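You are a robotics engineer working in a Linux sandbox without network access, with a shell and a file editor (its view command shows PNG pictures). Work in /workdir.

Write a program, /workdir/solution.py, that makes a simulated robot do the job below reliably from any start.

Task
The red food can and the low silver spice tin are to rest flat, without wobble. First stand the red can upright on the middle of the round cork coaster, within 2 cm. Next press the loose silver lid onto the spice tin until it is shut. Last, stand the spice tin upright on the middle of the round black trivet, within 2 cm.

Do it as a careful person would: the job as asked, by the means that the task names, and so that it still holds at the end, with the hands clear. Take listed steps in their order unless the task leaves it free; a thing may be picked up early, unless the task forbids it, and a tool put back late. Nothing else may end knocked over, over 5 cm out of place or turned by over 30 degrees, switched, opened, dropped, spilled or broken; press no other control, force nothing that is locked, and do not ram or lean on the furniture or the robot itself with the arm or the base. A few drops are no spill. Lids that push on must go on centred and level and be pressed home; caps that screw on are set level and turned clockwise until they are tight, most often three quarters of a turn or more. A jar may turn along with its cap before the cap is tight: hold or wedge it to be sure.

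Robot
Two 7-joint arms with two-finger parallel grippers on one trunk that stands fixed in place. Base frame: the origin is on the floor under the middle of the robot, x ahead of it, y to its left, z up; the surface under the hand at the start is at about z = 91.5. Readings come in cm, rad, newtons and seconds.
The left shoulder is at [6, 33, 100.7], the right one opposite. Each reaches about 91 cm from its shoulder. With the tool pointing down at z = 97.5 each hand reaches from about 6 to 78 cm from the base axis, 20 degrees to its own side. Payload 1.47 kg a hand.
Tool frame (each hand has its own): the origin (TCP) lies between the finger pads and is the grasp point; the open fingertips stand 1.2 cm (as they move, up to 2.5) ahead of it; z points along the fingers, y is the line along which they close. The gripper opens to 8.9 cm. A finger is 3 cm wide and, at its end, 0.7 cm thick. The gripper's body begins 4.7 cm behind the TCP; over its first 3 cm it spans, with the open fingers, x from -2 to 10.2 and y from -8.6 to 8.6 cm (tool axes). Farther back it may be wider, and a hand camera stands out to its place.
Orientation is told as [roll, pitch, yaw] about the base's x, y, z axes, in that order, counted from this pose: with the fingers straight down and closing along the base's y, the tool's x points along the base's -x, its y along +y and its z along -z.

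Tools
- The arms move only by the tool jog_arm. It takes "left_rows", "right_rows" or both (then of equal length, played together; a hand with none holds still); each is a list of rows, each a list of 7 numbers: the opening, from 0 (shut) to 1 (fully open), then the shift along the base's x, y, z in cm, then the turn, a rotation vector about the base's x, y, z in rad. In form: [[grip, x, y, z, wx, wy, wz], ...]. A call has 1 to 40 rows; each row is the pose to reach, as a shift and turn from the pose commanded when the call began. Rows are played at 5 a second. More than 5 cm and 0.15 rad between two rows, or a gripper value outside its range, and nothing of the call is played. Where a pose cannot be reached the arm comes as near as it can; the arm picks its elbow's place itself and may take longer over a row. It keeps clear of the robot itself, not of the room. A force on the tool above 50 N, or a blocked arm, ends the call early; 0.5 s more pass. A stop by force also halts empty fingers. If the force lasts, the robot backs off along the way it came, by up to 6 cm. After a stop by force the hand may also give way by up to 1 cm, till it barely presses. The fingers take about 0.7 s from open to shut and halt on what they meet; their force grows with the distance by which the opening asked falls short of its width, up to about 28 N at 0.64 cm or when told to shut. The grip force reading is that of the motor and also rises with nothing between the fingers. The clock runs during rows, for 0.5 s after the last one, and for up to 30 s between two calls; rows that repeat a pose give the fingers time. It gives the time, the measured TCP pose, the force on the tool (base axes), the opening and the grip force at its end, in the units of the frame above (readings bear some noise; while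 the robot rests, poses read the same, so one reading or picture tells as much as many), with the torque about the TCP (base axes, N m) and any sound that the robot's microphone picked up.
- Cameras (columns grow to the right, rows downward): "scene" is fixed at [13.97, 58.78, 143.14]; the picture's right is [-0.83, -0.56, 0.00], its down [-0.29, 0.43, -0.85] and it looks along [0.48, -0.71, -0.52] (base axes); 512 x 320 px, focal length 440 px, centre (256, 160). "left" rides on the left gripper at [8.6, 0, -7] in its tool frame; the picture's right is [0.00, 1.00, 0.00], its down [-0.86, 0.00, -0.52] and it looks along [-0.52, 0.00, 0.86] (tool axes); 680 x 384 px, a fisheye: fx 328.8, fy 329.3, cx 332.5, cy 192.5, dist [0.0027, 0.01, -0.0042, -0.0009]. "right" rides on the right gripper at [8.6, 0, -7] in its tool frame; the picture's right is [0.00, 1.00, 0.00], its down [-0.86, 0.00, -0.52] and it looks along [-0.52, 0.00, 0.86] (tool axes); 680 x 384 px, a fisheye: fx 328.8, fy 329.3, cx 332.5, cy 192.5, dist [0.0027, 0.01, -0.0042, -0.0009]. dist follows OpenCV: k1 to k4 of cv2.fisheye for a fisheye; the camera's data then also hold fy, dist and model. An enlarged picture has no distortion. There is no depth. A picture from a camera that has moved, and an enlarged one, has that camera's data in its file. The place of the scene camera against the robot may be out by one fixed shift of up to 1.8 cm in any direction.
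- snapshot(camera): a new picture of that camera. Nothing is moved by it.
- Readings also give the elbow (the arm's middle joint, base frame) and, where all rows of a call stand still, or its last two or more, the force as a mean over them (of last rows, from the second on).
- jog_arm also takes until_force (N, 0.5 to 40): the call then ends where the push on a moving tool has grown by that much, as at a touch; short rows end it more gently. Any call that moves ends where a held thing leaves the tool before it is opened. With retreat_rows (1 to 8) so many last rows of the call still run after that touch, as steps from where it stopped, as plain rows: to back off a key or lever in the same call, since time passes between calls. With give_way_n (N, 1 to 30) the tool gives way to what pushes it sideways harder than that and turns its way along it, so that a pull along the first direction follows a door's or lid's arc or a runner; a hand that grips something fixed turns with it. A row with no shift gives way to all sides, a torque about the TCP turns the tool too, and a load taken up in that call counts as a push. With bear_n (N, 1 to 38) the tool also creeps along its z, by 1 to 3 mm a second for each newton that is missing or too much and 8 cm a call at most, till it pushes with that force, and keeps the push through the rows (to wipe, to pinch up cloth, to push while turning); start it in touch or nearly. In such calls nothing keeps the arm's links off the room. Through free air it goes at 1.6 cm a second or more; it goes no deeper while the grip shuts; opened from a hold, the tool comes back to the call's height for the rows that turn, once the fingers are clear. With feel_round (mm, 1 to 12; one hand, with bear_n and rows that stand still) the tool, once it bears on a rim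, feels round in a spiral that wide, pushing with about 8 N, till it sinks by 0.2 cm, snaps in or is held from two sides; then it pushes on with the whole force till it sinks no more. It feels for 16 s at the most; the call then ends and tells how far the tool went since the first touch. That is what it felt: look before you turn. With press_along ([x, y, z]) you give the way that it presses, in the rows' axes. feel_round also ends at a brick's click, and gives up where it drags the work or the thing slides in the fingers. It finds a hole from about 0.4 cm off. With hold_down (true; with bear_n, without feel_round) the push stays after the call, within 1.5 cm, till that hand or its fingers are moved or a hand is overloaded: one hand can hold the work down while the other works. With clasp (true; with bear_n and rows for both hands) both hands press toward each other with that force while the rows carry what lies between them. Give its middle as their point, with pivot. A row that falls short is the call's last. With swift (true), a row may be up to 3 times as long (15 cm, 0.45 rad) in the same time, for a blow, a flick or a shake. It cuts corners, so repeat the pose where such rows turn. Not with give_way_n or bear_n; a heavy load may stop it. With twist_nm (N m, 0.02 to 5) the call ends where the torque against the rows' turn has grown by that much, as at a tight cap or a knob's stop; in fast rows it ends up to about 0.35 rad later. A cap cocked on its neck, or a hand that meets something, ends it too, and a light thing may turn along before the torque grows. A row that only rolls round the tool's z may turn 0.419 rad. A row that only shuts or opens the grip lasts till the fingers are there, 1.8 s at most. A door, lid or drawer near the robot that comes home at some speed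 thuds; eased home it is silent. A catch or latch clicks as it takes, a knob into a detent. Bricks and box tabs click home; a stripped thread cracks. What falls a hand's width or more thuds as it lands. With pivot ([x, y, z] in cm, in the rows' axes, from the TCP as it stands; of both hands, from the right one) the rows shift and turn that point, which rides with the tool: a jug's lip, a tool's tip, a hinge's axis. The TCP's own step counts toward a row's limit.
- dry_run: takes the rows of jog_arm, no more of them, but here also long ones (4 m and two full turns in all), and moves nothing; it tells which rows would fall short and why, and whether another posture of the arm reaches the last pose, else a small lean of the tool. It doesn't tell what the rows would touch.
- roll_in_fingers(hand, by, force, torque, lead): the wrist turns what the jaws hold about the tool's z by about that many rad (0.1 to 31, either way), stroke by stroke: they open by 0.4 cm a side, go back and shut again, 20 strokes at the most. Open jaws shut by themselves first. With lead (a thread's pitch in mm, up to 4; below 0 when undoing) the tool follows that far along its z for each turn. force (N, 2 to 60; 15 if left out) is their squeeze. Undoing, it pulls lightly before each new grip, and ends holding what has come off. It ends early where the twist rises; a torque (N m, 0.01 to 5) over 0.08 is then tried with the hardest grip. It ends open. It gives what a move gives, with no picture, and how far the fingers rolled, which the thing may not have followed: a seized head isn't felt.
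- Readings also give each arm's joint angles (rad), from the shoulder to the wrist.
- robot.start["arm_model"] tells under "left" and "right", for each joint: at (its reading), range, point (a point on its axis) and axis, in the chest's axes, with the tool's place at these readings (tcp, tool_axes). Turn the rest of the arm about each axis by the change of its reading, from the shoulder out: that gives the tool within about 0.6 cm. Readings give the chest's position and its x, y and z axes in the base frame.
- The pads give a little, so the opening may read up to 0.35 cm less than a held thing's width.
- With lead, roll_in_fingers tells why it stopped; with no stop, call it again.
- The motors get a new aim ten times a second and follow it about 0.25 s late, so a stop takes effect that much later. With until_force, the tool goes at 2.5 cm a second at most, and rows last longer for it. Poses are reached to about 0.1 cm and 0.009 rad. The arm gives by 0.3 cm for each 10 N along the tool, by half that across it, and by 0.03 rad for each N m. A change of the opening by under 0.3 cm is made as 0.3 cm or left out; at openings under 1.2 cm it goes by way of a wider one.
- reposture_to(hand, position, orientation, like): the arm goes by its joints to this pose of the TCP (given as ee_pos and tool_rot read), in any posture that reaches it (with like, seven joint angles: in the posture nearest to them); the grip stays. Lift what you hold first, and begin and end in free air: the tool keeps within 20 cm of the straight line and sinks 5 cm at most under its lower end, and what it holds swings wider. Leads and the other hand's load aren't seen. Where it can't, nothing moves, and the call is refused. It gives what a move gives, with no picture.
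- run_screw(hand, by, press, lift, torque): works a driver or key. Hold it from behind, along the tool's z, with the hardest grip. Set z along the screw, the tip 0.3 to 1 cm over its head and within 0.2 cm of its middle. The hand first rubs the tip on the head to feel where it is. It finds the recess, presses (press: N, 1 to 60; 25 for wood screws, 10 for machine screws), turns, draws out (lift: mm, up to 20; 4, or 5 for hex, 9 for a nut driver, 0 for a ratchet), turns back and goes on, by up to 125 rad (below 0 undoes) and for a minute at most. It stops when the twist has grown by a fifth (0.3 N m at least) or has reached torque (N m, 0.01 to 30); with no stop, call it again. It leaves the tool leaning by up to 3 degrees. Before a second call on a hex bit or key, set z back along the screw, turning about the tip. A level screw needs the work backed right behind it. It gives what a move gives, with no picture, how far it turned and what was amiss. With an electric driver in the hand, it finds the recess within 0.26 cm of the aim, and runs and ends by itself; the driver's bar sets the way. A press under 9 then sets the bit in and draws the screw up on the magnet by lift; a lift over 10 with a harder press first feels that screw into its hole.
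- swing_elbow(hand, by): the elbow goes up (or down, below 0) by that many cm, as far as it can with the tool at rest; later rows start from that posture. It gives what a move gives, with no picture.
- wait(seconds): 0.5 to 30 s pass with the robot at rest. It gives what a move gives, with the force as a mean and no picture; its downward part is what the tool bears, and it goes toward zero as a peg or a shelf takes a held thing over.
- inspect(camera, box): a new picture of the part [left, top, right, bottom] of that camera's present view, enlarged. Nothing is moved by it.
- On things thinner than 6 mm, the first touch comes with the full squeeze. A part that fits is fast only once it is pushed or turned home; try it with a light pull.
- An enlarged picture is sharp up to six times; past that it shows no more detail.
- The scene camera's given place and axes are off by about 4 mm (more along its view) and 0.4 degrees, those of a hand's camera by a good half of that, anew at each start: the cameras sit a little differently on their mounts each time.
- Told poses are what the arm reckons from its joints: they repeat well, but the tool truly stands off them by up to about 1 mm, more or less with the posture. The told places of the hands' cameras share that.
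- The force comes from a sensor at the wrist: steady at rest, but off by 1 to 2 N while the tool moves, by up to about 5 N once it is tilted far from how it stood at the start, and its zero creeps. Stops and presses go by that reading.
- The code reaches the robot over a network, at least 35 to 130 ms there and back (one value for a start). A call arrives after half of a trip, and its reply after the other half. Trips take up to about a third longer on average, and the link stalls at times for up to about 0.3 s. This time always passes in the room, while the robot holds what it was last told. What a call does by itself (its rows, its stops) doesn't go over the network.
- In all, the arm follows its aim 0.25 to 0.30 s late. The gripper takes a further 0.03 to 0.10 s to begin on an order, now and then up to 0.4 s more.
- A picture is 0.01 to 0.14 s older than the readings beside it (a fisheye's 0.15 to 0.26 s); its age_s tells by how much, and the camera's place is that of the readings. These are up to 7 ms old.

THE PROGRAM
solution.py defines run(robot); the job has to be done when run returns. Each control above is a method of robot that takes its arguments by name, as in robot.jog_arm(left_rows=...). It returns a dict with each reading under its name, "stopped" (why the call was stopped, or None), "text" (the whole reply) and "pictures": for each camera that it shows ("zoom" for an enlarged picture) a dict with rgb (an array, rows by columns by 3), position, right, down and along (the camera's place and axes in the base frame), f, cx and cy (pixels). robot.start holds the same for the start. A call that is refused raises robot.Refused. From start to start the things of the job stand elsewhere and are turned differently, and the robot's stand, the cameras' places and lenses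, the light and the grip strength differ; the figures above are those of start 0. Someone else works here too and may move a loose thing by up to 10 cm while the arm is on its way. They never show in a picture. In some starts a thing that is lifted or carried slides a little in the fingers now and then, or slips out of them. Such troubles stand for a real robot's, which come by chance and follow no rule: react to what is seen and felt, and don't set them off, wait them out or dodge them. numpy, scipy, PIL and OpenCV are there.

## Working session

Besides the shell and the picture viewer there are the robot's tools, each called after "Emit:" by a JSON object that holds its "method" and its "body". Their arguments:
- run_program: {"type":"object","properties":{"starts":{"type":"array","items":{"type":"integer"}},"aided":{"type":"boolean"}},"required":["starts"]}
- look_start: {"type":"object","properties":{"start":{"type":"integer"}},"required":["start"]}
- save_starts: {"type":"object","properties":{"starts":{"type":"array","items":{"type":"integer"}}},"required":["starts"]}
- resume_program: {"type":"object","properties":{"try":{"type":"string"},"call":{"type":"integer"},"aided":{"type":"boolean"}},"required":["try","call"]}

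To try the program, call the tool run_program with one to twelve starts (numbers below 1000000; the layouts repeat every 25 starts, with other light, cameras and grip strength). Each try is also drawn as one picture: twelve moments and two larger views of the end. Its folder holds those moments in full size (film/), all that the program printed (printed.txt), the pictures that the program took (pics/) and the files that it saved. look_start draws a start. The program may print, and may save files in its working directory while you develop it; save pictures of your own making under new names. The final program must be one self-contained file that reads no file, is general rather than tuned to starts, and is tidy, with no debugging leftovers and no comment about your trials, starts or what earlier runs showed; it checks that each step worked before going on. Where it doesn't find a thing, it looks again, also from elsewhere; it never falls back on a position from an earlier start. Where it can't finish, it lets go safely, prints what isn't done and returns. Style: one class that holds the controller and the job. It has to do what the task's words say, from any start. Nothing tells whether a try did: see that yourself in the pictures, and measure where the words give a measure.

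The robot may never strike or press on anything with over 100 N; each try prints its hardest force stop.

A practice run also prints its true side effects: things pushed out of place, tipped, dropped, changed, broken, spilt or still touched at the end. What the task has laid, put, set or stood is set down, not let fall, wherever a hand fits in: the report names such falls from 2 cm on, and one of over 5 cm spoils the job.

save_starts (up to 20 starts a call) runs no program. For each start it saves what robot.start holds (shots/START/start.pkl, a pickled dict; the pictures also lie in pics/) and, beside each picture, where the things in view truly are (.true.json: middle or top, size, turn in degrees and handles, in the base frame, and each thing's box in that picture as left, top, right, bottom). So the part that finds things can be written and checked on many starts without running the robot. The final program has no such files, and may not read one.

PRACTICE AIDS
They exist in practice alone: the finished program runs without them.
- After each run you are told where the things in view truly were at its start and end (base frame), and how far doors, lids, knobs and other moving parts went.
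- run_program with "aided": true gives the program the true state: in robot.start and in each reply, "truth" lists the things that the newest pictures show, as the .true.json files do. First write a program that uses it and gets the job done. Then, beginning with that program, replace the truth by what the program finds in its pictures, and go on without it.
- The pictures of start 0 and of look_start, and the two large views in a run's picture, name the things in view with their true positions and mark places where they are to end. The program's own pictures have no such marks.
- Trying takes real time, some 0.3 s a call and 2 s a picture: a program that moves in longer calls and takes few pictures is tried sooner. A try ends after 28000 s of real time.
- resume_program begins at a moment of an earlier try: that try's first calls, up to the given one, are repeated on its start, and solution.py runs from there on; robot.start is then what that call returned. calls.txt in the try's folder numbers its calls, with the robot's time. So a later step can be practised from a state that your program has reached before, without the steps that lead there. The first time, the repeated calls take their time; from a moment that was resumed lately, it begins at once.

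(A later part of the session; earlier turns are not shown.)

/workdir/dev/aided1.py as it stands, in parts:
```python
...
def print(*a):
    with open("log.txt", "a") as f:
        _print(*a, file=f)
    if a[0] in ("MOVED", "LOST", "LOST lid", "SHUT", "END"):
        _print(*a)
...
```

Emit:
{"method": "run_program", "body": {"starts": [112,114,115,116,117,118,119,120,121,122,123,124], "aided": true}}

```text
start 112: the program ran to its end; ended at 120 s after 82 calls; force stops 0; side effects: none; picture: runs/009_start112/film.png
truly, at the start (base frame, cm): can of tomatoes middle [49.0, 22.7, 97.8], turned -90.0 degrees; cork coaster middle [48.0, 25.0, 91.9], turned -90.0 degrees; spice tin middle [56.0, -2.6, 93.8], turned -172.0 degrees; trivet middle [53.8, -36.1, 92.4], turned -53.0 degrees; spice tin lid middle [59.0, 8.0, 92.1], turned -90.0 degrees; empty ramekin middle [72.1, 18.7, 94.1], turned -90.0 degrees
truly, at the end (base frame, cm): can of tomatoes middle [48.0, 24.9, 97.8], turned -88.0 degrees; cork coaster middle [48.0, 25.1, 91.9], turned -90.0 degrees; spice tin middle [53.9, -36.0, 95.6], turned 153.0 degrees; trivet middle [53.8, -36.1, 92.4], turned -53.0 degrees; spice tin lid middle [53.9, -36.1, 97.6], turned -96.0 degrees
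truly, parts that move: linen drawer slides from 0 (shut) to 360 (open) mm: 0 at the start, 0 to 0 on the way, 0 at the end; utensil drawer slides from 0 (shut) to 360 (open) mm: 0 at the start, 0 to 0 on the way, 0 at the end; cookbook cover turns from 0 (shut) to 175 (open) degrees: 0 at the start, 0 to 0 on the way, 0 at the end
SHUT True [56.  -2.6 96.4] [56.  -2.6 96.1]
END {'can': [48.0, 24.9, 103.3], 'coaster': [48.0, 25.1, 92.3], 'tin': [53.9, -36.0, 97.9], 'trivet': [53.8, -36.1, 93.3], 'lid': [53.9, -36.1, 98.2]} True

start 114: the program ran to its end; ended at 153 s after 98 calls; force stops 0; side effects: none; picture: runs/009_start114/film.png
truly, at the start (base frame, cm): can of tomatoes middle [54.0, 22.7, 97.8], turned -90.0 degrees; cork coaster middle [53.0, 25.0, 91.9], turned -90.0 degrees; spice tin middle [78.6, 5.9, 93.8], turned 20.0 degrees; trivet middle [47.0, -25.6, 92.4], turned 43.0 degrees; spice tin lid middle [64.0, 8.0, 92.1], turned -90.0 degrees
truly, at the end (base frame, cm): can of tomatoes middle [53.1, 25.0, 97.8], turned -88.0 degrees; cork coaster middle [53.0, 25.0, 91.9], turned -90.0 degrees; spice tin middle [47.1, -25.5, 95.6], turned 15.0 degrees; trivet middle [47.0, -25.6, 92.4], turned 43.0 degrees; spice tin lid middle [47.1, -25.6, 97.6], turned -152.0 degrees
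truly, parts that move: linen drawer slides from 0 (shut) to 360 (open) mm: 0 at the start, 0 to 0 on the way, 0 at the end; utensil drawer slides from 0 (shut) to 360 (open) mm: 0 at the start, 0 to 0 on the way, 0 at the end; cookbook cover turns from 0 (shut) to 175 (open) degrees: 0 at the start, 0 to 0 on the way, 0 at the end
SHUT True [57.1 -2.5 96.4] [57.  -2.5 96.1]
END {'can': [53.1, 25.0, 103.3], 'coaster': [53.0, 25.0, 92.3], 'tin': [47.1, -25.5, 97.9], 'trivet': [47.0, -25.6, 93.3], 'lid': [47.1, -25.6, 98.2]} True

start 115: the program ran to its end; ended at 125 s after 82 calls; force stops 0; side effects: none; picture: runs/009_start115/film.png
truly, at the start (base frame, cm): can of tomatoes middle [49.0, 22.7, 97.8], turned -90.0 degrees; cork coaster middle [48.0, 25.0, 91.9], turned -90.0 degrees; spice tin middle [58.1, -2.3, 93.8], turned 99.0 degrees; trivet middle [48.5, -31.6, 92.4], turned 156.0 degrees; spice tin lid middle [59.0, 8.0, 92.1], turned -90.0 degrees; empty ramekin middle [72.1, 18.7, 94.1], turned -90.0 degrees; linen drawer middle [54.3, -15.8, 78.4], slid to 0.0 (shut 0.0, open 36.0)
truly, at the end (base frame, cm): can of tomatoes middle [48.0, 25.0, 97.8], turned -87.0 degrees; cork coaster middle [48.0, 25.0, 91.9], turned -90.0 degrees; spice tin middle [48.5, -31.5, 95.6], turned 70.0 degrees; trivet middle [48.5, -31.6, 92.4], turned 156.0 degrees; spice tin lid middle [48.5, -31.5, 97.6], turned -97.0 degrees
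truly, parts that move: linen drawer slides from 0 (shut) to 360 (open) mm: 0 at the start, 0 to 0 on the way, 0 at the end; utensil drawer slides from 0 (shut) to 360 (open) mm: 0 at the start, 0 to 0 on the way, 0 at the end; cookbook cover turns from 0 (shut) to 175 (open) degrees: 0 at the start, 0 to 0 on the way, 0 at the end
SHUT True [58.1 -2.2 96.4] [58.1 -2.2 96.1]
END {'can': [48.0, 25.0, 103.3], 'coaster': [48.0, 25.0, 92.3], 'tin': [48.5, -31.5, 97.9], 'trivet': [48.5, -31.6, 93.3], 'lid': [48.5, -31.5, 98.2]} True

start 116: the program ran to its end; ended at 144 s after 97 calls; force stops 0; side effects: none; picture: runs/009_start116/film.png
truly, at the start (base frame, cm): can of tomatoes middle [49.0, 17.7, 97.8], turned -90.0 degrees; cork coaster middle [48.0, 20.0, 91.9], turned -90.0 degrees; spice tin middle [72.3, -3.1, 93.8], turned 165.0 degrees; trivet middle [53.7, -36.7, 92.4], turned 142.0 degrees; spice tin lid middle [59.0, 3.0, 92.1], turned -90.0 degrees; linen drawer middle [54.3, -20.8, 78.4], slid to 0.0 (shut 0.0, open 36.0); empty ramekin middle [73.0, -20.0, 94.1], turned -90.0 degrees; empty ramekin middle [72.1, 13.7, 94.1], turned -90.0 degrees
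truly, at the end (base frame, cm): can of tomatoes middle [48.1, 20.0, 97.8], turned -88.0 degrees; cork coaster middle [48.0, 20.0, 91.9], turned -90.0 degrees; spice tin middle [53.7, -36.7, 95.6], turned 146.0 degrees; trivet middle [53.7, -36.7, 92.4], turned 142.0 degrees; spice tin lid middle [53.7, -36.7, 97.6], turned -159.0 degrees
truly, parts that move: linen drawer slides from 0 (shut) to 360 (open) mm: 0 at the start, 0 to 0 on the way, 0 at the end; utensil drawer slides from 0 (shut) to 360 (open) mm: 0 at the start, 0 to 0 on the way, 0 at the end; cookbook cover turns from 0 (shut) to 175 (open) degrees: 0 at the start, 0 to 0 on the way, 0 at the end
SHUT True [64.  -8.7 96.4] [63.9 -8.7 96.1]
END {'can': [48.1, 20.0, 103.3], 'coaster': [48.0, 20.0, 92.3], 'tin': [53.7, -36.7, 97.9], 'trivet': [53.7, -36.7, 93.3], 'lid': [53.7, -36.7, 98.2]} True

start 117: the program ran to its end; ended at 147 s after 97 calls; force stops 0; side effects: none; picture: runs/009_start117/film.png
truly, at the start (base frame, cm): can of tomatoes middle [49.0, 17.7, 97.8], turned -90.0 degrees; cork coaster middle [48.0, 20.0, 91.9], turned -90.0 degrees; spice tin middle [74.0, -6.8, 93.8], turned 88.0 degrees; trivet middle [50.5, -19.2, 92.4], turned 8.0 degrees; spice tin lid middle [59.0, 3.0, 92.1], turned -90.0 degrees
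truly, at the end (base frame, cm): can of tomatoes middle [48.1, 19.9, 97.8], turned -88.0 degrees; cork coaster middle [48.0, 20.0, 91.9], turned -90.0 degrees; spice tin middle [50.6, -19.2, 95.6], turned 55.0 degrees; trivet middle [50.5, -19.2, 92.4], turned 8.0 degrees; spice tin lid middle [50.6, -19.2, 97.6], turned -146.0 degrees
truly, parts that move: linen drawer slides from 0 (shut) to 360 (open) mm: 0 at the start, 0 to 0 on the way, 0 at the end; utensil drawer slides from 0 (shut) to 360 (open) mm: 0 at the start, 0 to 0 on the way, 0 at the end; cookbook cover turns from 0 (shut) to 175 (open) degrees: 0 at the start, 0 to 0 on the way, 0 at the end
SHUT True [63.7 -8.3 96.4] [63.7 -8.3 96.1]
END {'can': [48.1, 19.9, 103.3], 'coaster': [48.0, 20.0, 92.3], 'tin': [50.6, -19.2, 97.9], 'trivet': [50.5, -19.2, 93.3], 'lid': [50.6, -19.2, 98.2]} True

start 118: the program ran to its end; ended at 165 s after 100 calls; force stops 0; side effects: none; picture: runs/009_start118/film.png
truly, at the start (base frame, cm): can of tomatoes middle [54.0, 22.7, 97.8], turned -90.0 degrees; cork coaster middle [53.0, 25.0, 91.9], turned -90.0 degrees; spice tin middle [61.6, -5.1, 93.8], turned -167.0 degrees; trivet middle [54.5, -41.3, 92.4], turned 66.0 degrees; cast-iron skillet middle [77.7, 57.7, 94.4], turned 97.0 degrees; cornbread middle [78.7, 49.2, 94.1]; spice tin lid middle [64.0, 8.0, 92.1], turned -90.0 degrees; linen drawer middle [59.3, -15.8, 78.4], slid to 0.0 (shut 0.0, open 36.0)
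truly, at the end (base frame, cm): can of tomatoes middle [53.0, 25.0, 97.8], turned -87.0 degrees; cork coaster middle [53.0, 25.0, 91.9], turned -90.0 degrees; spice tin middle [54.6, -41.3, 95.6], turned 154.0 degrees; trivet middle [54.5, -41.3, 92.4], turned 66.0 degrees; spice tin lid middle [54.7, -41.4, 97.6], turned -172.0 degrees
truly, parts that move: linen drawer slides from 0 (shut) to 360 (open) mm: 0 at the start, 0 to 0 on the way, 0 at the end; utensil drawer slides from 0 (shut) to 360 (open) mm: 0 at the start, 0 to 0 on the way, 0 at the end; cookbook cover turns from 0 (shut) to 175 (open) degrees: 0 at the start, 0 to 0 on the way, 0 at the end
SHUT True [57.4 -3.4 96.4] [57.4 -3.3 96.1]
END {'can': [53.0, 25.0, 103.3], 'coaster': [53.0, 25.0, 92.3], 'tin': [54.6, -41.3, 97.9], 'trivet': [54.5, -41.3, 93.3], 'lid': [54.7, -41.4, 98.2]} True

start 119: the program ran to its end; ended at 141 s after 98 calls; force stops 0; side effects: none; picture: runs/009_start119/film.png
truly, at the start (base frame, cm): can of tomatoes middle [49.0, 27.7, 97.8], turned -90.0 degrees; cork coaster middle [48.0, 30.0, 91.9], turned -90.0 degrees; spice tin middle [71.6, 2.4, 93.8], turned -153.0 degrees; trivet middle [46.8, -27.3, 92.4], turned 166.0 degrees; linen drawer middle [54.3, -10.8, 78.4], slid to 0.0 (shut 0.0, open 36.0); spice tin lid middle [59.0, 13.0, 92.1], turned -90.0 degrees; empty ramekin middle [73.0, -10.0, 94.1], turned -90.0 degrees
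truly, at the end (base frame, cm): can of tomatoes middle [48.0, 30.0, 97.8], turned -87.0 degrees; cork coaster middle [48.0, 30.0, 91.9], turned -90.0 degrees; spice tin middle [46.9, -27.3, 95.6], turned -170.0 degrees; trivet middle [46.8, -27.3, 92.4], turned 166.0 degrees; spice tin lid middle [46.9, -27.3, 97.6], turned -116.0 degrees
truly, parts that move: linen drawer slides from 0 (shut) to 360 (open) mm: 0 at the start, 0 to 0 on the way, 0 at the end; utensil drawer slides from 0 (shut) to 360 (open) mm: 0 at the start, 0 to 0 on the way, 0 at the end; cookbook cover turns from 0 (shut) to 175 (open) degrees: 0 at the start, 0 to 0 on the way, 0 at the end
SHUT True [59.  -0.2 96.4] [59.  -0.2 96.1]
END {'can': [48.0, 30.0, 103.3], 'coaster': [48.0, 30.0, 92.3], 'tin': [46.9, -27.3, 97.9], 'trivet': [46.8, -27.3, 93.3], 'lid': [46.9, -27.3, 98.2]} True

start 120: the program ran to its end; ended at 158 s after 109 calls; force stops 0; side effects: none; picture: runs/009_start120/film.png
truly, at the start (base frame, cm): can of tomatoes middle [54.0, 17.7, 97.8], turned -90.0 degrees; cork coaster middle [53.0, 20.0, 91.9], turned -90.0 degrees; spice tin middle [75.9, -1.2, 93.8], turned 12.0 degrees; trivet middle [49.7, -36.9, 92.4], turned 12.0 degrees; spice tin lid middle [64.0, 3.0, 92.1], turned -90.0 degrees
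truly, at the end (base frame, cm): can of tomatoes middle [53.0, 20.0, 97.8], turned -88.0 degrees; cork coaster middle [53.0, 20.0, 91.9], turned -90.0 degrees; spice tin middle [64.8, -9.9, 93.8], turned 8.0 degrees; trivet middle [49.7, -36.9, 92.4], turned 12.0 degrees
truly, parts that move: linen drawer slides from 0 (shut) to 360 (open) mm: 0 at the start, 0 to 0 on the way, 0 at the end; utensil drawer slides from 0 (shut) to 360 (open) mm: 0 at the start, 0 to 0 on the way, 0 at the end; cookbook cover turns from 0 (shut) to 175 (open) degrees: 0 at the start, 0 to 0 on the way, 0 at the end
END {'can': [53.0, 20.0, 103.3], 'coaster': [53.0, 20.0, 92.3], 'tin': [64.8, -9.9, 96.1], 'lid': [64.0, 3.0, 92.7], 'trivet': [49.7, -36.9, 93.3]} False

start 121: the program ran to its end; ended at 150 s after 110 calls; force stops 0; side effects: none; picture: runs/009_start121/film.png
truly, at the start (base frame, cm): can of tomatoes middle [54.0, 17.7, 97.8], turned -90.0 degrees; cork coaster middle [53.0, 20.0, 91.9], turned -90.0 degrees; spice tin middle [67.8, -7.5, 93.8], turned -17.0 degrees; trivet middle [46.6, -4.6, 92.4], turned -19.0 degrees; spice tin lid middle [64.0, 3.0, 92.1], turned -90.0 degrees
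truly, at the end (base frame, cm): can of tomatoes middle [53.1, 19.9, 97.8], turned -88.0 degrees; cork coaster middle [53.0, 20.0, 91.9], turned -90.0 degrees; spice tin middle [64.6, -9.6, 93.8], turned 22.0 degrees; trivet middle [46.6, -4.6, 92.4], turned -19.0 degrees
truly, parts that move: utensil drawer slides from 0 (shut) to 360 (open) mm: 0 at the start, 0 to 0 on the way, 0 at the end; linen drawer slides from 0 (shut) to 360 (open) mm: 0 at the start, 0 to 0 on the way, 0 at the end; cookbook cover turns from 0 (shut) to 175 (open) degrees: 0 at the start, 0 to 0 on the way, 0 at the end
END {'can': [53.1, 19.9, 103.3], 'coaster': [53.0, 20.0, 92.3], 'tin': [64.6, -9.6, 96.1], 'lid': [64.0, 3.0, 92.7], 'trivet': [46.6, -4.6, 93.3]} False

start 122: the program ran to its end; ended at 142 s after 97 calls; force stops 0; side effects: none; picture: runs/009_start122/film.png
truly, at the start (base frame, cm): can of tomatoes middle [54.0, 22.7, 97.8], turned -90.0 degrees; cork coaster middle [53.0, 25.0, 91.9], turned -90.0 degrees; spice tin middle [77.3, 4.8, 93.8], turned 12.0 degrees; trivet middle [57.2, -37.1, 92.4], turned -134.0 degrees; spice tin lid middle [64.0, 8.0, 92.1], turned -90.0 degrees
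truly, at the end (base frame, cm): can of tomatoes middle [53.1, 25.1, 97.8], turned -87.0 degrees; cork coaster middle [53.0, 25.0, 91.9], turned -90.0 degrees; spice tin middle [57.2, -37.1, 95.6], turned -63.0 degrees; trivet middle [57.2, -37.1, 92.4], turned -134.0 degrees; spice tin lid middle [57.3, -37.1, 97.6], turned -167.0 degrees
truly, parts that move: linen drawer slides from 0 (shut) to 360 (open) mm: 0 at the start, 0 to 0 on the way, 0 at the end; utensil drawer slides from 0 (shut) to 360 (open) mm: 0 at the start, 0 to 0 on the way, 0 at the end; cookbook cover turns from 0 (shut) to 175 (open) degrees: 0 at the start, 0 to 0 on the way, 0 at the end
SHUT True [57.1 -3.1 96.4] [57.1 -3.1 96.1]
END {'can': [53.1, 25.1, 103.3], 'coaster': [53.0, 25.0, 92.3], 'tin': [57.2, -37.1, 97.9], 'trivet': [57.2, -37.1, 93.3], 'lid': [57.3, -37.1, 98.2]} True

start 123: the program ran to its end; ended at 149 s after 97 calls; force stops 0; side effects: none; picture: runs/009_start123/film.png
truly, at the start (base frame, cm): can of tomatoes middle [54.0, 22.7, 97.8], turned -90.0 degrees; cork coaster middle [53.0, 25.0, 91.9], turned -90.0 degrees; spice tin middle [75.8, -2.4, 93.8], turned 100.0 degrees; trivet middle [52.9, -23.0, 92.4], turned 140.0 degrees; spice tin lid middle [64.0, 8.0, 92.1], turned -90.0 degrees
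truly, at the end (base frame, cm): can of tomatoes middle [53.1, 25.0, 97.8], turned -88.0 degrees; cork coaster middle [53.0, 25.0, 91.9], turned -90.0 degrees; spice tin middle [52.9, -22.9, 95.6], turned 75.0 degrees; trivet middle [52.9, -23.0, 92.4], turned 140.0 degrees; spice tin lid middle [53.0, -23.0, 97.6], turned -152.0 degrees
truly, parts that move: linen drawer slides from 0 (shut) to 360 (open) mm: 0 at the start, 0 to 0 on the way, 0 at the end; utensil drawer slides from 0 (shut) to 360 (open) mm: 0 at the start, 0 to 0 on the way, 0 at the end; cookbook cover turns from 0 (shut) to 175 (open) degrees: 0 at the start, 0 to 0 on the way, 0 at the end
SHUT True [58.  -3.1 96.4] [58.  -3.  96.1]
END {'can': [53.1, 25.0, 103.3], 'coaster': [53.0, 25.0, 92.3], 'tin': [52.9, -22.9, 97.9], 'trivet': [52.9, -23.0, 93.3], 'lid': [53.0, -23.0, 98.2]} True

start 124: the program ran to its end; ended at 139 s after 96 calls; force stops 0; side effects: none; picture: runs/009_start124/film.png
truly, at the start (base frame, cm): can of tomatoes middle [54.0, 27.7, 97.8], turned -90.0 degrees; cork coaster middle [53.0, 30.0, 91.9], turned -90.0 degrees; spice tin middle [77.9, 3.2, 93.8], turned 49.0 degrees; trivet middle [45.4, -3.6, 92.4], turned 170.0 degrees; spice tin lid middle [64.0, 13.0, 92.1], turned -90.0 degrees
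truly, at the end (base frame, cm): can of tomatoes middle [53.1, 30.0, 97.8], turned -87.0 degrees; cork coaster middle [53.0, 30.0, 91.9], turned -90.0 degrees; spice tin middle [45.5, -3.6, 95.6], turned 32.0 degrees; trivet middle [45.4, -3.6, 92.4], turned 170.0 degrees
truly, parts that move: linen drawer slides from 0 (shut) to 360 (open) mm: 0 at the start, 0 to 0 on the way, 0 at the end; utensil drawer slides from 0 (shut) to 360 (open) mm: 0 at the start, 0 to 0 on the way, 0 at the end; cookbook cover turns from 0 (shut) to 175 (open) degrees: 0 at the start, 0 to 0 on the way, 0 at the end
SHUT True [51.6 13.3 96.4] [51.5 13.3 96.1]
END {'can': [53.1, 30.0, 103.3], 'coaster': [53.0, 30.0, 92.3], 'tin': [45.5, -3.6, 97.9], 'trivet': [45.4, -3.6, 93.3], 'lid': [45.5, -3.6, 98.2]} True
```

```bash
cd /workdir; ls runs | tr '\n' ' '; echo; grep "plan\|spot" runs/009_start120/log.txt | cut -c1-190 | head -12; echo; grep -l "MOVED\|LOST" runs/*/log.txt; grep -h "seat height" runs/*/log.txt | tr -d '\n'; echo; grep -h "snap" runs/*/log.txt | awk '{print $2}' | sort | uniq -c; grep -h " close " runs/*/log.txt | awk '{print $NF}' | sort | uniq -c | tr '\n' ' '; echo; grep -h tilt runs/*/log.txt | grep -v "tilt 0" | head; grep -h "heard\|out of reach" runs/*/log.txt | grep -v snap | cut -c1-220 | head
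```

```text
003_start8 004_start0 005_start12 006_start12 007_start13 008_start100 008_start101 008_start102 008_start103 008_start104 008_start105 008_start106 008_start107 008_start108 008_start109 008_start110 008_start111 009_start112 009_start114 009_start115 009_start116 009_start117 009_start118 009_start119 009_start120 009_start121 009_start122 009_start123 009_start124 
     plan can (np.float64(0.0), 'left', array([ 54.  ,  17.7 , 100.5 ,   2.83,   0.  ]), array([ 53.  ,  20.  , 100.5 ,   2.87,   0.  ]))
     plan lid None
     plan tin (np.float64(5.96), 'right', array([75.9 , -1.2 , 94.5 , -2.71,  0.35]), array([ 49.7 , -36.9 ,  96.3 ,  -3.23,   0.35]))
     spot (np.float64(0.7242510827552047), array([64.7, -9.9, 91.5]))
     plan tin (np.float64(5.1), 'right', array([75.9 , -1.2 , 94.5 , -2.71,  0.35]), array([64.7 , -9.9 , 94.5 , -2.77,  0.35]))
     plan lid None
     plan tin (np.float64(0.02), 'right', array([64.8 , -9.9 , 94.5 , -2.77,  0.  ]), array([ 49.7 , -36.9 ,  96.3 ,  -3.23,   0.  ]))
     spot (np.float64(0.02014953854591403), array([64.7, -9.9, 91.5]))
     plan tin (np.float64(0.02), 'right', array([64.8 , -9.9 , 94.5 , -2.77,  0.  ]), array([64.7 , -9.9 , 94.5 , -2.77,  0.  ]))
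     plan lid None
     plan tin (np.float64(0.0), 'right', array([ 64.7 , -10.  ,  94.5 ,  -2.77,   0.  ]), array([ 49.7 , -36.9 ,  96.3 ,  -3.23,   0.  ]))
     spot (np.float64(0.020149538545914388), array([64.7, -9.9, 91.5]))

     seat height 3.81     seat height 3.76     seat height 3.8     seat height 3.79     seat height 3.78     seat height 3.76     seat height 3.76     seat height 3.76     seat height 3.78     seat height 3.81     seat height 3.79     seat height 3.8     seat height 3.77     seat height 3.78     seat height 3.76     seat height 3.79     seat height 3.78     seat height 3.8     seat height 3.78     seat height 3.77     seat height 3.81     seat height 3.32
      2 press15
     18 press26
      2 press38
      2 7.42       2 7.43       6 7.44       4 7.45       1 7.47       6 7.48       3 7.49       1 7.65       2 7.69       1 7.7       4 7.72       2 7.75       2 7.76       1 7.8       1 7.84       1 7.87       4 7.88       1 7.89       1 7.91       6 7.92       2 8.2       1 8.21       1 8.24       1 8.28       1 8.31       2 8.32       2 8.33       4 8.35       3 8.36       2 8.37       1 8.38       3 8.39       9 8.4       3 8.42       1 8.43       6 8.44       2 8.45 
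     truth can_over can [ 53.   20.  104.8] tilt 1
     truth lid_over lid [ 56.7 -12.6  98.5] tilt 1
     truth tin_lifted tin [ 56.6 -12.7  99. ] tilt 1
     truth tin_lifted lid [ 56.7 -12.7  99.3] tilt 1
     truth lid_aside lid [55.   2.9 98.6] tilt 1
     truth lid_seated lid [58.8  0.5 96.5] tilt 1
     truth tin_over tin [52.  10.3 98.6] tilt 1
     truth can_lifted can [ 49.   27.7 104.8] tilt 1
     truth tin_over tin [58.8  0.5 98.6] tilt 1
     truth lid_aside lid [55.   2.8 98.4] tilt 1
```

```bash
cd /workdir; grep -n "seat height 3.32" -B22 -A3 runs/*/log.txt | grep -v route | cut -d- -f3- | cut -c1-150; grep -h tilt runs/*/log.txt | grep -v "tilt [01]$" | head; cat > dev/show.py <<'E'
import cv2,numpy as np,pickle,glob,sys
def load(f): return pickle.load(open(f,'rb'))
def sheet(ims,cols,out='v/a.png',scale=1):
    h=max(i.shape[0] for i in ims); w=max(i.shape[1] for i in ims)
    ims=[np.pad(i,((0,h-i.shape[0]),(0,w-i.shape[1]),(0,0))) for i in ims]
    while len(ims)%cols: ims.append(np.zeros_like(ims[0]))
    im=np.vstack([np.hstack(ims[i:i+cols]) for i in range(0,len(ims),cols)])
    if scale!=1: im=cv2.resize(im,None,fx=scale,fy=scale,interpolation=cv2.INTER_AREA)
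    cv2.imwrite(out,im)
def lab(im,t):
    im=np.ascontiguousarray(im); cv2.putText(im,t,(4,14),0,0.5,(0,255,255),1); return im
if __name__=='__main__':
    fs=[f for p in sys.argv[3:] for f in sorted(glob.glob(p))]
    sheet([lab(load(f)['pic']['rgb'][:,:,::-1],f[5:]) for f in fs],int(sys.argv[1]),scale=float(sys.argv[2]))
E
python3 dev/show.py 2 1 'runs/009_start122/*survey.pkl' 'runs/008_start108/p00[45]*survey.pkl'
```

```text
  72.8 open l [51.32, 13.44, 97.29] [0.0, 0.505, 2.737] F [-0.3, 0.0, 1.0] w 8.89 
  75.5 leave l [47.52, 15.06, 104.8] [0.0, 0.504, 2.735] F [-0.2, -0.4, 1.2] w 8.89 
     plan lid (np.float64(4.17), 'left', array([59.  , 19.3 , 93.15,  4.29,  0.  ]), array([51.5 , 13.4 , 96.95,  2.74,  0.  ]))
     plan tin (np.float64(0.18), 'left', array([51.5 , 13.4 , 94.5 ,  3.26,  0.  ]), array([45.4 , -3.6 , 96.3 ,  2.39,  0.  ]))
  77.4 travel l [51.56, 13.42, 103.08] [0.0, -0.002, 2.737] F [-0.4, -0.2, 0.1] w 8.89 
  81.0 travel l [58.94, 19.32, 99.71] [0.0, 0.002, -2.0] F [-0.1, 0.1, 0.0] w 8.89 
  82.5 near l [59.05, 19.27, 95.48] [0.0, 0.002, -2.0] F [-0.2, 0.3, -0.3] w 8.89 
  84.3 down l [58.98, 19.31, 93.16] [0.0, 0.002, -2.0] F [0.0, -0.2, -0.3] w 8.89 
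  85.9 close l [59.01, 19.34, 93.21] [-0.002, -0.003, -1.995] F [-0.1, 0.0, 0.0] w 8.24 
  87.0 lift l [59.04, 19.31, 95.16] [0.001, -0.004, -1.995] F [-0.1, 0.1, -0.2] w 8.24 
     truth lid_lifted lid [59.  19.3 94.7] tilt 0
  91.5 carry l [47.33, 15.18, 98.95] [0.0, 0.004, 2.735] F [0.2, -0.2, -0.1] w 8.24 
     truth lid_aside lid [47.4 15.2 99.1] tilt 0
  93.0 carry l [51.44, 13.39, 98.92] [0.0, 0.0, 2.737] F [0.1, -0.1, -0.2] w 8.24 
     truth lid_over lid [51.5 13.4 99.1] tilt 0
  94.0 aim l [51.47, 13.39, 98.24] [0.0, 0.0, 2.737] F [0.1, 0.1, -0.1] w 8.24 
  95.0 aim l [51.47, 13.39, 98.25] [0.0, 0.0, 2.728] F [-0.2, -0.1, -0.4] w 8.24 
  98.3 seat l [51.44, 13.43, 96.53] [0.0, 0.0, 2.736] F [0.0, 0.0, 0.1] w 8.24 
runs/009_start124/log.txt:67:     seat height 3.32
     truth lid_seated lid [51.5 13.4 96.7] tilt 0
  99.4 open l [51.44, 13.43, 96.54] [0.0, 0.0, 2.736] F [0.1, -0.3, 0.0] w 8.89 
 101.0  l [51.43, 13.44, 100.53] [0.0, 0.0, 2.736] F [0.1, -0.2, -0.1] w 8.89 
```

View /workdir/v/a.png

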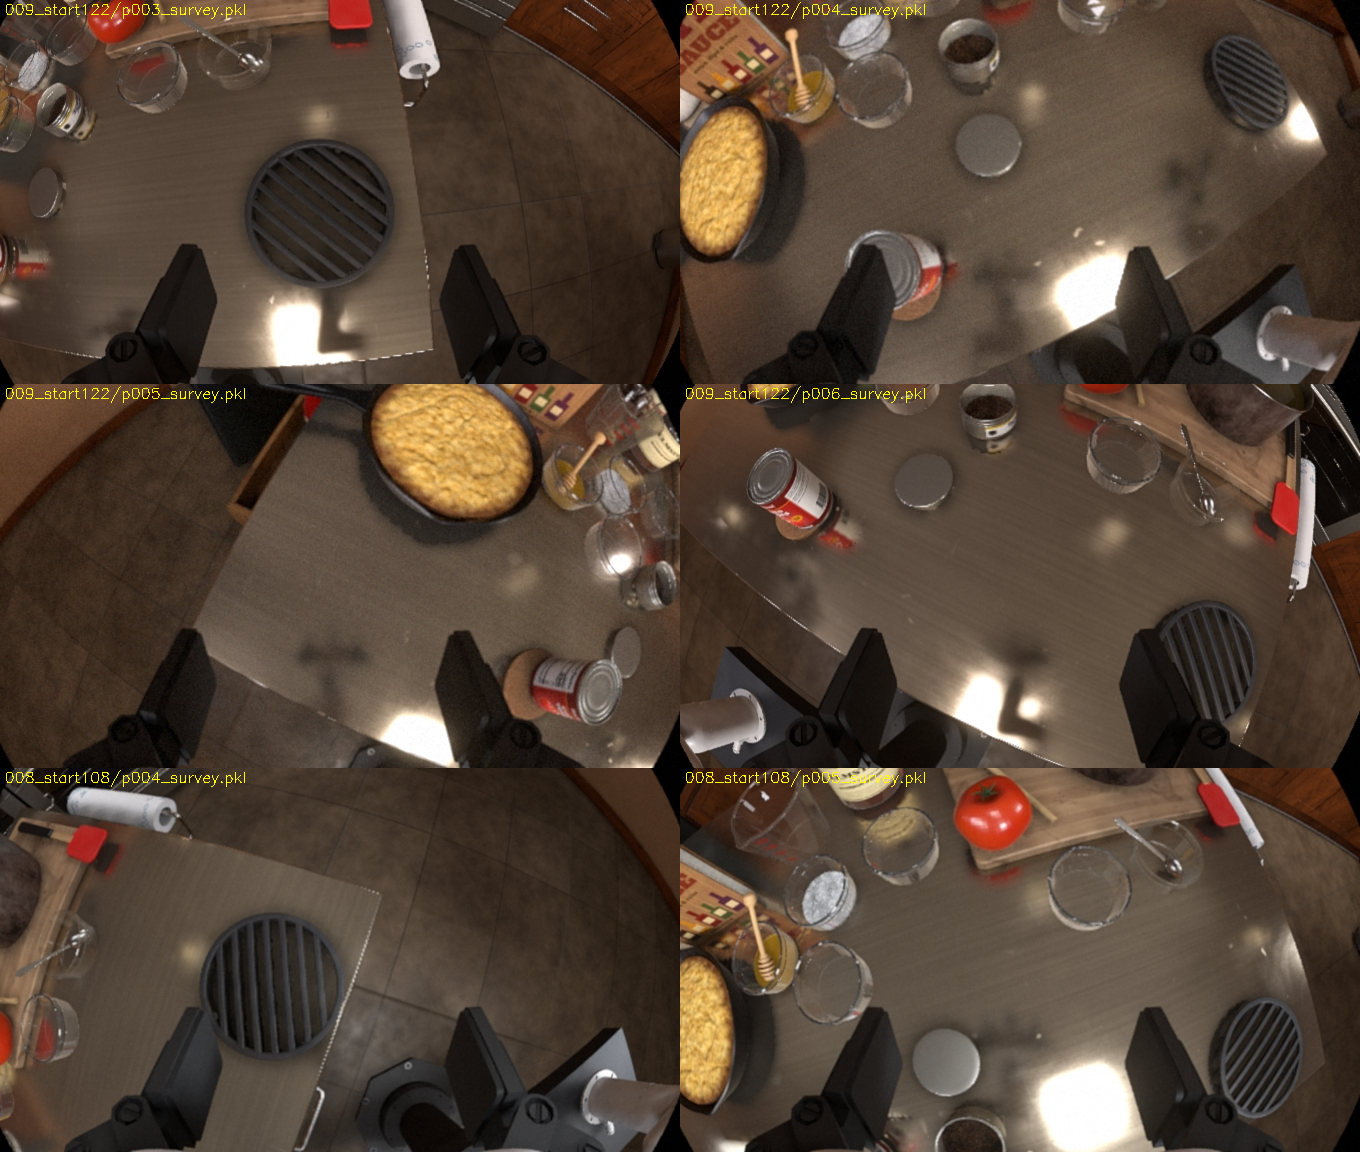

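```bash
cd /workdir; sed -n 12,49p runs/009_start124/log.txt | grep -v route | cut -c1-200; grep -h "truth" runs/*/log.txt | grep -v "_lifted\|_over\|_left\|_aside\|_seated\|lid_on\|lid_pressed" | head -20; ls runs/009_start124/ | tr '\n' ' '
```

```text
  23.8 travel l [53.97, 27.7, 110.23] [0.0, 0.004, 3.03] F [0.1, -0.2, -0.2] w 8.89 
  28.2 spin l [54.03, 27.67, 110.36] [0.0, 0.004, 0.935] F [-0.3, 0.1, 0.3] w 8.89 
  36.6 spin l [54.0, 27.71, 110.33] [0.002, 0.002, -1.154] F [0.0, 0.1, -0.1] w 8.89 
  41.1  l [53.97, 27.74, 110.23] [-0.004, -0.004, 3.033] F [-0.2, 0.1, 0.0] w 8.89 
  42.5 near l [54.02, 27.71, 106.08] [0.002, 0.0, 3.035] F [-0.2, 0.1, 0.0] w 8.89 
  45.7 down l [54.0, 27.64, 100.49] [0.0, -0.001, 3.026] F [-0.2, 0.1, 0.1] w 8.89 
  47.3 close l [54.01, 27.66, 100.53] [0.002, 0.0, 3.026] F [0.0, 0.2, 0.2] w 7.45 
  48.5 lift l [53.95, 27.69, 101.99] [0.002, -0.001, 3.026] F [0.0, -0.1, -4.5] w 7.45 
     truth can_lifted can [ 54.   27.7 104.7] tilt 0
  49.7 carry l [52.97, 29.99, 102.06] [0.0, -0.003, 3.075] F [-0.4, -0.1, -4.6] w 7.45 
     truth can_over can [ 53.   30.  104.8] tilt 0
  51.7 set l [53.09, 29.97, 100.57] [-0.002, 0.0, 3.082] F [0.1, -0.1, -3.0] w 7.45 ['stopped in row 7 (left hand): the force on the tool changed by as much as was asked; the c']
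  52.7 open l [53.09, 29.96, 100.6] [-0.002, 0.002, 3.082] F [-0.2, -0.1, 0.0] w 8.89 
  55.5 leave l [53.0, 29.99, 110.36] [-0.002, 0.002, 3.082] F [-0.3, 0.1, -0.1] w 8.89 
     truth can_left can [ 53.1  30.  103.3] tilt 0
     plan lid None
     plan tin (np.float64(7.49), 'left', array([77.9 ,  3.2 , 94.5 ,  2.75,  0.5 ]), array([45.4 , -3.6 , 96.3 ,  2.39,  0.5 ]))
     spot (np.float64(1.4197623040495198), array([51.4, 13.4, 91.5]))
     plan tin (np.float64(6.0), 'left', array([77.9 ,  3.2 , 94.5 ,  2.75,  0.5 ]), array([51.4 , 13.4 , 94.5 ,  2.73,  0.5 ]))
  59.1 travel l [74.79, 4.49, 102.21] [0.0, 0.499, 2.751] F [-0.3, 0.4, 0.9] w 8.89 
  60.6 near l [76.68, 3.68, 98.63] [0.0, 0.499, 2.751] F [-0.2, 0.1, 0.9] w 8.89 
  63.2 down l [77.94, 3.16, 94.51] [0.0, 0.499, 2.751] F [-0.1, -0.2, 1.0] w 8.89 
  65.0 close l [77.93, 3.16, 94.52] [0.0, 0.499, 2.745] F [-0.1, 0.2, 0.8] w 7.7 
  66.9 lift l [77.93, 3.19, 97.03] [0.0, 0.498, 2.745] F [-0.3, -0.1, 0.3] w 7.56 
     truth tin_lifted tin [77.8  3.2 96.4] tilt 0
  70.7 carry l [51.37, 13.44, 97.27] [0.0, 0.508, 2.737] F [1.2, -0.5, 5.5] w 7.49 
     truth tin_over tin [51.6 13.3 96.1] tilt 0
     truth tin_over lid [59.  19.3 92.7] tilt 0
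  71.8 set l [51.31, 13.44, 97.29] [0.0, 0.505, 2.737] F [-0.8, 0.3, 2.0] w 7.49 ['stopped in row 2 (left hand): the force on the tool changed by as much as was asked; the c']
  72.8 open l [51.32, 13.44, 97.29] [0.0, 0.505, 2.737] F [-0.3, 0.0, 1.0] w 8.89 
  75.5 leave l [47.52, 15.06, 104.8] [0.0, 0.504, 2.735] F [-0.2, -0.4, 1.2] w 8.89 
     plan lid (np.float64(4.17), 'left', array([59.  , 19.3 , 93.15,  4.29,  0.  ]), array([51.5 , 13.4 , 96.95,  2.74,  0.  ]))
     plan tin (np.float64(0.18), 'left', array([51.5 , 13.4 , 94.5 ,  3.26,  0.  ]), array([45.4 , -3.6 , 96.3 ,  2.39,  0.  ]))
calls.txt film film.png log.txt p001_start.pkl p002_start.pkl p003_survey.pkl p004_survey.pkl p005_survey.pkl p006_survey.pkl p007_can_hover.pkl p008_can_spin.pkl p009_can_spin.pkl p010_can_near.pkl p011_can_around.pkl p012_can_lifted.pkl p013_can_over.pkl p014_can_left.pkl p015_tin_hover.pkl p016_tin_near.pkl p017_tin_around.pkl p018_tin_lifted.pkl p019_tin_over.pkl p020_tin_left.pkl p021_tin_hover.pkl p022_lid_hover.pkl p023_lid_near.pkl p024_lid_around.pkl p025_lid_lifted.pkl p026_lid_aside.pkl p027_lid_over.pkl p028_lid_seated.pkl p029_lid_on.pkl p030_lid_pressed.pkl p031_trivet_hover.pkl p032_tin_hover.pkl p033_tin_near.pkl p034_tin_around.pkl p035_tin_lifted.pkl p036_tin_over.pkl p037_tin_left.pkl pics printed.txt solution.py 
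```

```bash
cd /workdir; python3 dev/show.py 2 0.8 'runs/009_start124/p01[6789]*.pkl'; cat > dev/slide.py <<'E'
import pickle,glob,sys,numpy as np
N={"can": "can of tomatoes", "tin": "spice tin", "lid": "spice tin lid"}
for d in sorted(glob.glob('runs/00[89]*')):
    out=[];ref=None
    for f in sorted(glob.glob(d+'/p0*.pkl')):
        tag=f.split('/')[-1][5:-4]
        if tag.split('_')[-1] not in('around','lifted','over'): continue
        p=pickle.load(open(f,'rb')); k=tag[:3]; h=p['hand']
        dz=p['truth'][N[k]]['centre'][2]-p['read'][h+'_ee_pos'][2]
        if tag.endswith('around'): ref=dz; out.append(f"| {k} L{p['read'][h+'_tool_rot'][1]:.1f}")
        else: out.append(f"{dz-ref:.1f}"+(f" w{p['read'][h+'_width']}" if tag.endswith('over') and k=='tin' else ''))
    print(d[-3:],' '.join(out).replace('-0.0','0').replace('0.0','0')[:150])
E
python3 dev/slide.py
```

```text
100 | can L0 -0.1 -0.1 | tin L0 -0.1 -0.1 w7.88 | lid L0 -0.1 0 | tin L0 0 0 w8.35
101 | can L0 -0.1 -0.1 | lid L0 0 -0.1 | tin L0 -0.1 0 w8.4
102 | can L0 0 0 | tin L0.2 0 0 w7.87 | lid L0 0 -0.1 | tin L0 0 0 w8.38
103 | can L0 0 0 | tin L0.5 0 0 w7.88 | lid L0 -0.1 0 | tin L0 0 0 w8.36
104 | can L0 0 0 | tin L0 -0.1 0 w7.75 | lid L0 -0.1 -0.1 | tin L0 -0.1 -0.1 w8.35
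105 | can L0 -0.1 -0.1 | tin L0.2 0 0 w7.65 | lid L0 0 -0.1 | tin L0 -0.1 -0.1 w8.4
106 | can L0 0 -0.1 | tin L0.2 -0.1 -0.1 w7.75 | lid L0 0 0 | tin L0 -0.1 0 w8.36
107 | can L0 0 0 | tin L0 0 -0.2 w7.84 | lid L0 0 0 | tin L0 0 -0.1 w8.35
108 | can L0 0 0 | lid L0 0 0 | tin L0 -0.1 0 w8.32
109 | can L0 -0.1 -0.1 | tin L0.3 0 0 w7.76 | lid L0 -0.1 -0.1 | tin L0 0 -0.1 w8.2
110 | can L0 -1.7 -1.7 | lid L0 0 0 | tin L0 0 -0.1 w8.37
111 | can L0 0 0 | tin L0.2 -0.1 0 w7.88 | lid L0 0 0 | tin L0 -0.1 -0.1 w8.36
112 | can L0 -1.6 -1.6 | lid L0 0 0 | tin L0 0 0 w8.4
114 | can L0 -0.1 -0.1 | tin L0.5 0 0 w7.76 | lid L0 -0.1 0 | tin L0 -0.1 0 w8.35
115 | can L0 0 -0.1 | lid L0 0 0 | tin L0 0 -0.1 w8.33
116 | can L0 0 -0.1 | tin L0.2 -0.1 0 w7.8 | lid L0 0 0 | tin L0 -0.1 -0.1 w8.2
117 | can L0 -0.1 0 | tin L0.3 0 0 w7.84 | lid L0 -0.1 -0.1 | tin L0 -0.1 0 w8.4
118 | can L0 -0.1 0 | tin L0 -2.6 -2.7 w7.49 | lid L0 0 0 | tin L0 0 -0.1 w8.42
119 | can L0 -0.1 -0.1 | tin L0.2 0 -0.2 w7.85 | lid L0 -0.1 -0.1 | tin L0 -0.1 0 w8.33
120 | can L0 -0.1 -0.1 | tin L0.3 -0.1 0 w7.72 | tin L0 -0.1 -0.1 w7.72 | tin L0 0 0 w7.72 | tin L0 0 -0.1 w7.72 | tin L0 -0.1 0 w7.69
121 | can L0 0 0 | tin L0.2 0 0 w7.92 | tin L0 0 0 w7.92 | tin L0 -0.1 0 w7.89 | tin L0 -0.1 -0.1 w7.92 | tin L0 0 -0.1 w7.92
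122 | can L0 -0.1 0 | tin L0.5 0 0 w7.91 | lid L0 0 0 | tin L0 0 0 w8.39
123 | can L0 0 -0.1 | tin L0.5 0 0 w7.88 | lid L0 -0.1 0 | tin L0 -0.1 -0.1 w8.4
124 | can L0 -0.1 -0.1 | tin L0.5 -2.2 -2.8 w7.49 | lid L0 0 0.6 | tin L0 0 0 w8.21
```

View /workdir/v/a.png

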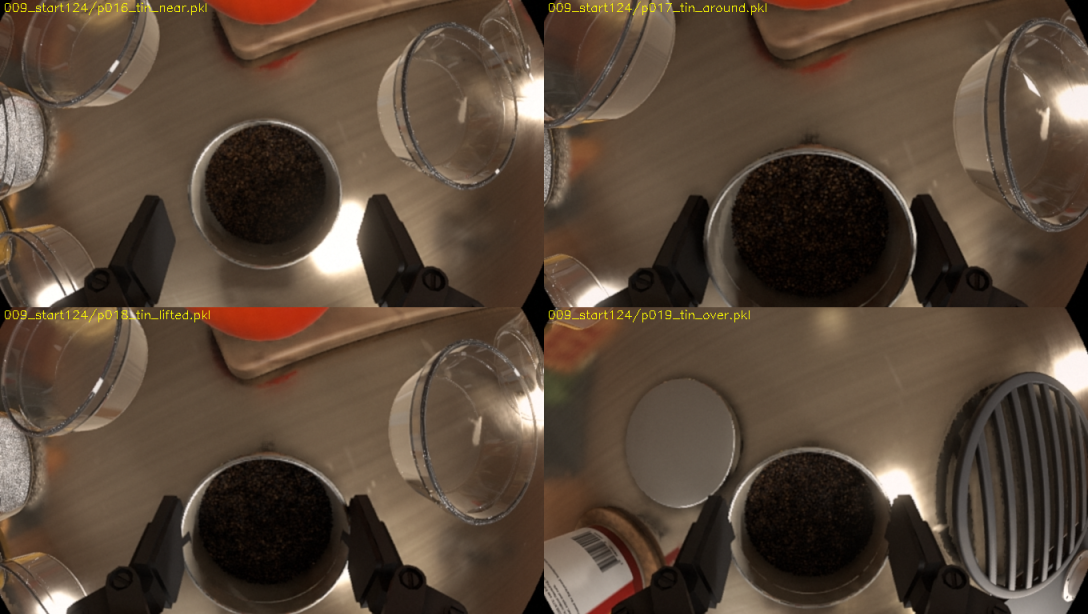

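```bash
cd /workdir; cat > dev/per0.py <<'E'
import cv2,numpy as np,pickle,glob
from show import *
N={"can": "can of tomatoes", "coaster": "cork coaster", "tin": "spice tin", "lid": "spice tin lid", "trivet": "trivet"}
def project(pic,P):
    d=np.asarray(P,float)-pic['position']
    x,y,z=d@pic['right'],d@pic['down'],d@pic['along']
    if pic.get('model')=='fisheye':
        r=np.hypot(x,y)+1e-9; th=np.arctan2(r,z); k=pic['dist']; t2=th*th
        s=th*(1+t2*(k[0]+t2*(k[1]+t2*(k[2]+t2*k[3]))))/r
    else: s=1/z
    return np.stack([pic['cx']+pic['f']*x*s,pic['cy']+pic.get('fy',pic['f'])*y*s],-1).astype(np.float32)
def top(p,k):
    t=p['truth'][N[k]]; return np.array([*t['centre'][:2],t['foot_top_z'][1]])
if __name__=='__main__':
    ims=[]
    for tag,k in (('lid_near','lid'),('lid_aside','lid'),('tin_hover','tin'),('lid_aside','tin'),('can_hover','can')):
      for s in (100,103,105,112,116,122):
        f=sorted(glob.glob(f'runs/00[89]_start{s}/p*{tag}.pkl'))[0]
        p=load(f); c=top(p,k); pic=p['pic']
        ex=np.array([-pic['right'][1],pic['right'][0],0]); ey=np.array([*pic['right'][:2],0])
        g=np.linspace(-5.2,5.2,260)
        P=c+g[None,:,None]*ey-g[:,None,None]*ex
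        im=cv2.remap(pic['rgb'][:,:,::-1],project(pic,P),None,cv2.INTER_CUBIC)
        im=np.clip(im*1.5,0,255).astype(np.uint8)
        for a in np.arange(16)*np.pi/8:
            r={'lid':4.1,'tin':3.9,'can':3.75}[k]*25
            cv2.circle(im,(int(round(129.5+r*np.cos(a))),int(round(129.5+r*np.sin(a)))),1,(0,255,0),-1)
        ims.append(lab(im,f'{s} {tag} {k}'))
    sheet(ims,6)
E
cd /workdir && PYTHONPATH=dev python3 dev/per0.py
```

```text
Traceback (most recent call last):
  File "/workdir/dev/per0.py", line 1, in <module>
    import cv2,numpy as np,pickle,glob
ModuleNotFoundError: No module named 'cv2'
```

View /workdir/v/a.png

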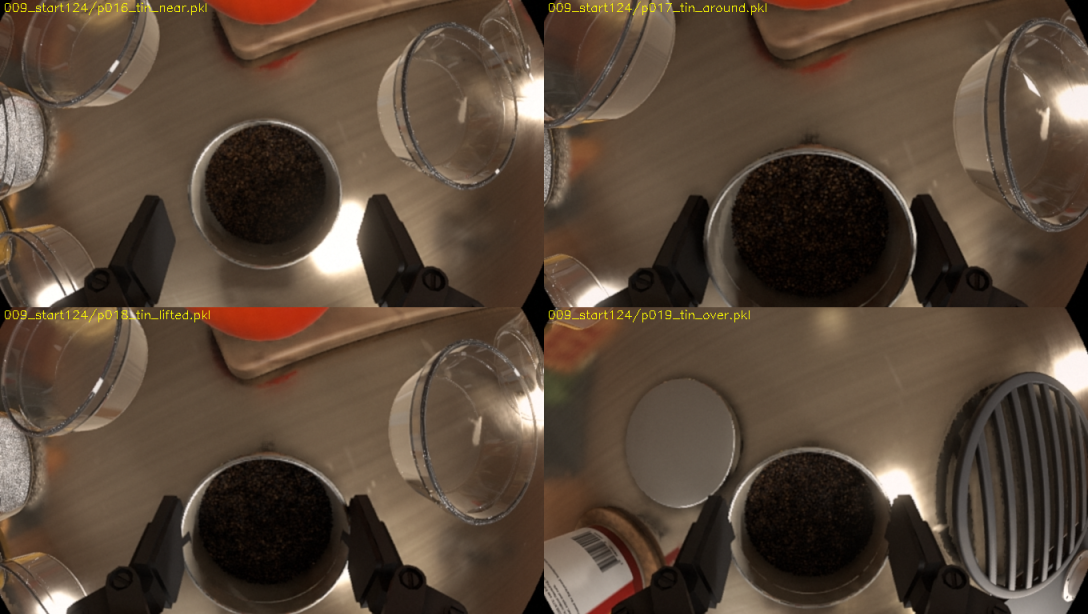

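```bash
cd /workdir && python3 dev/per0.py && echo done
```

```text
done
```

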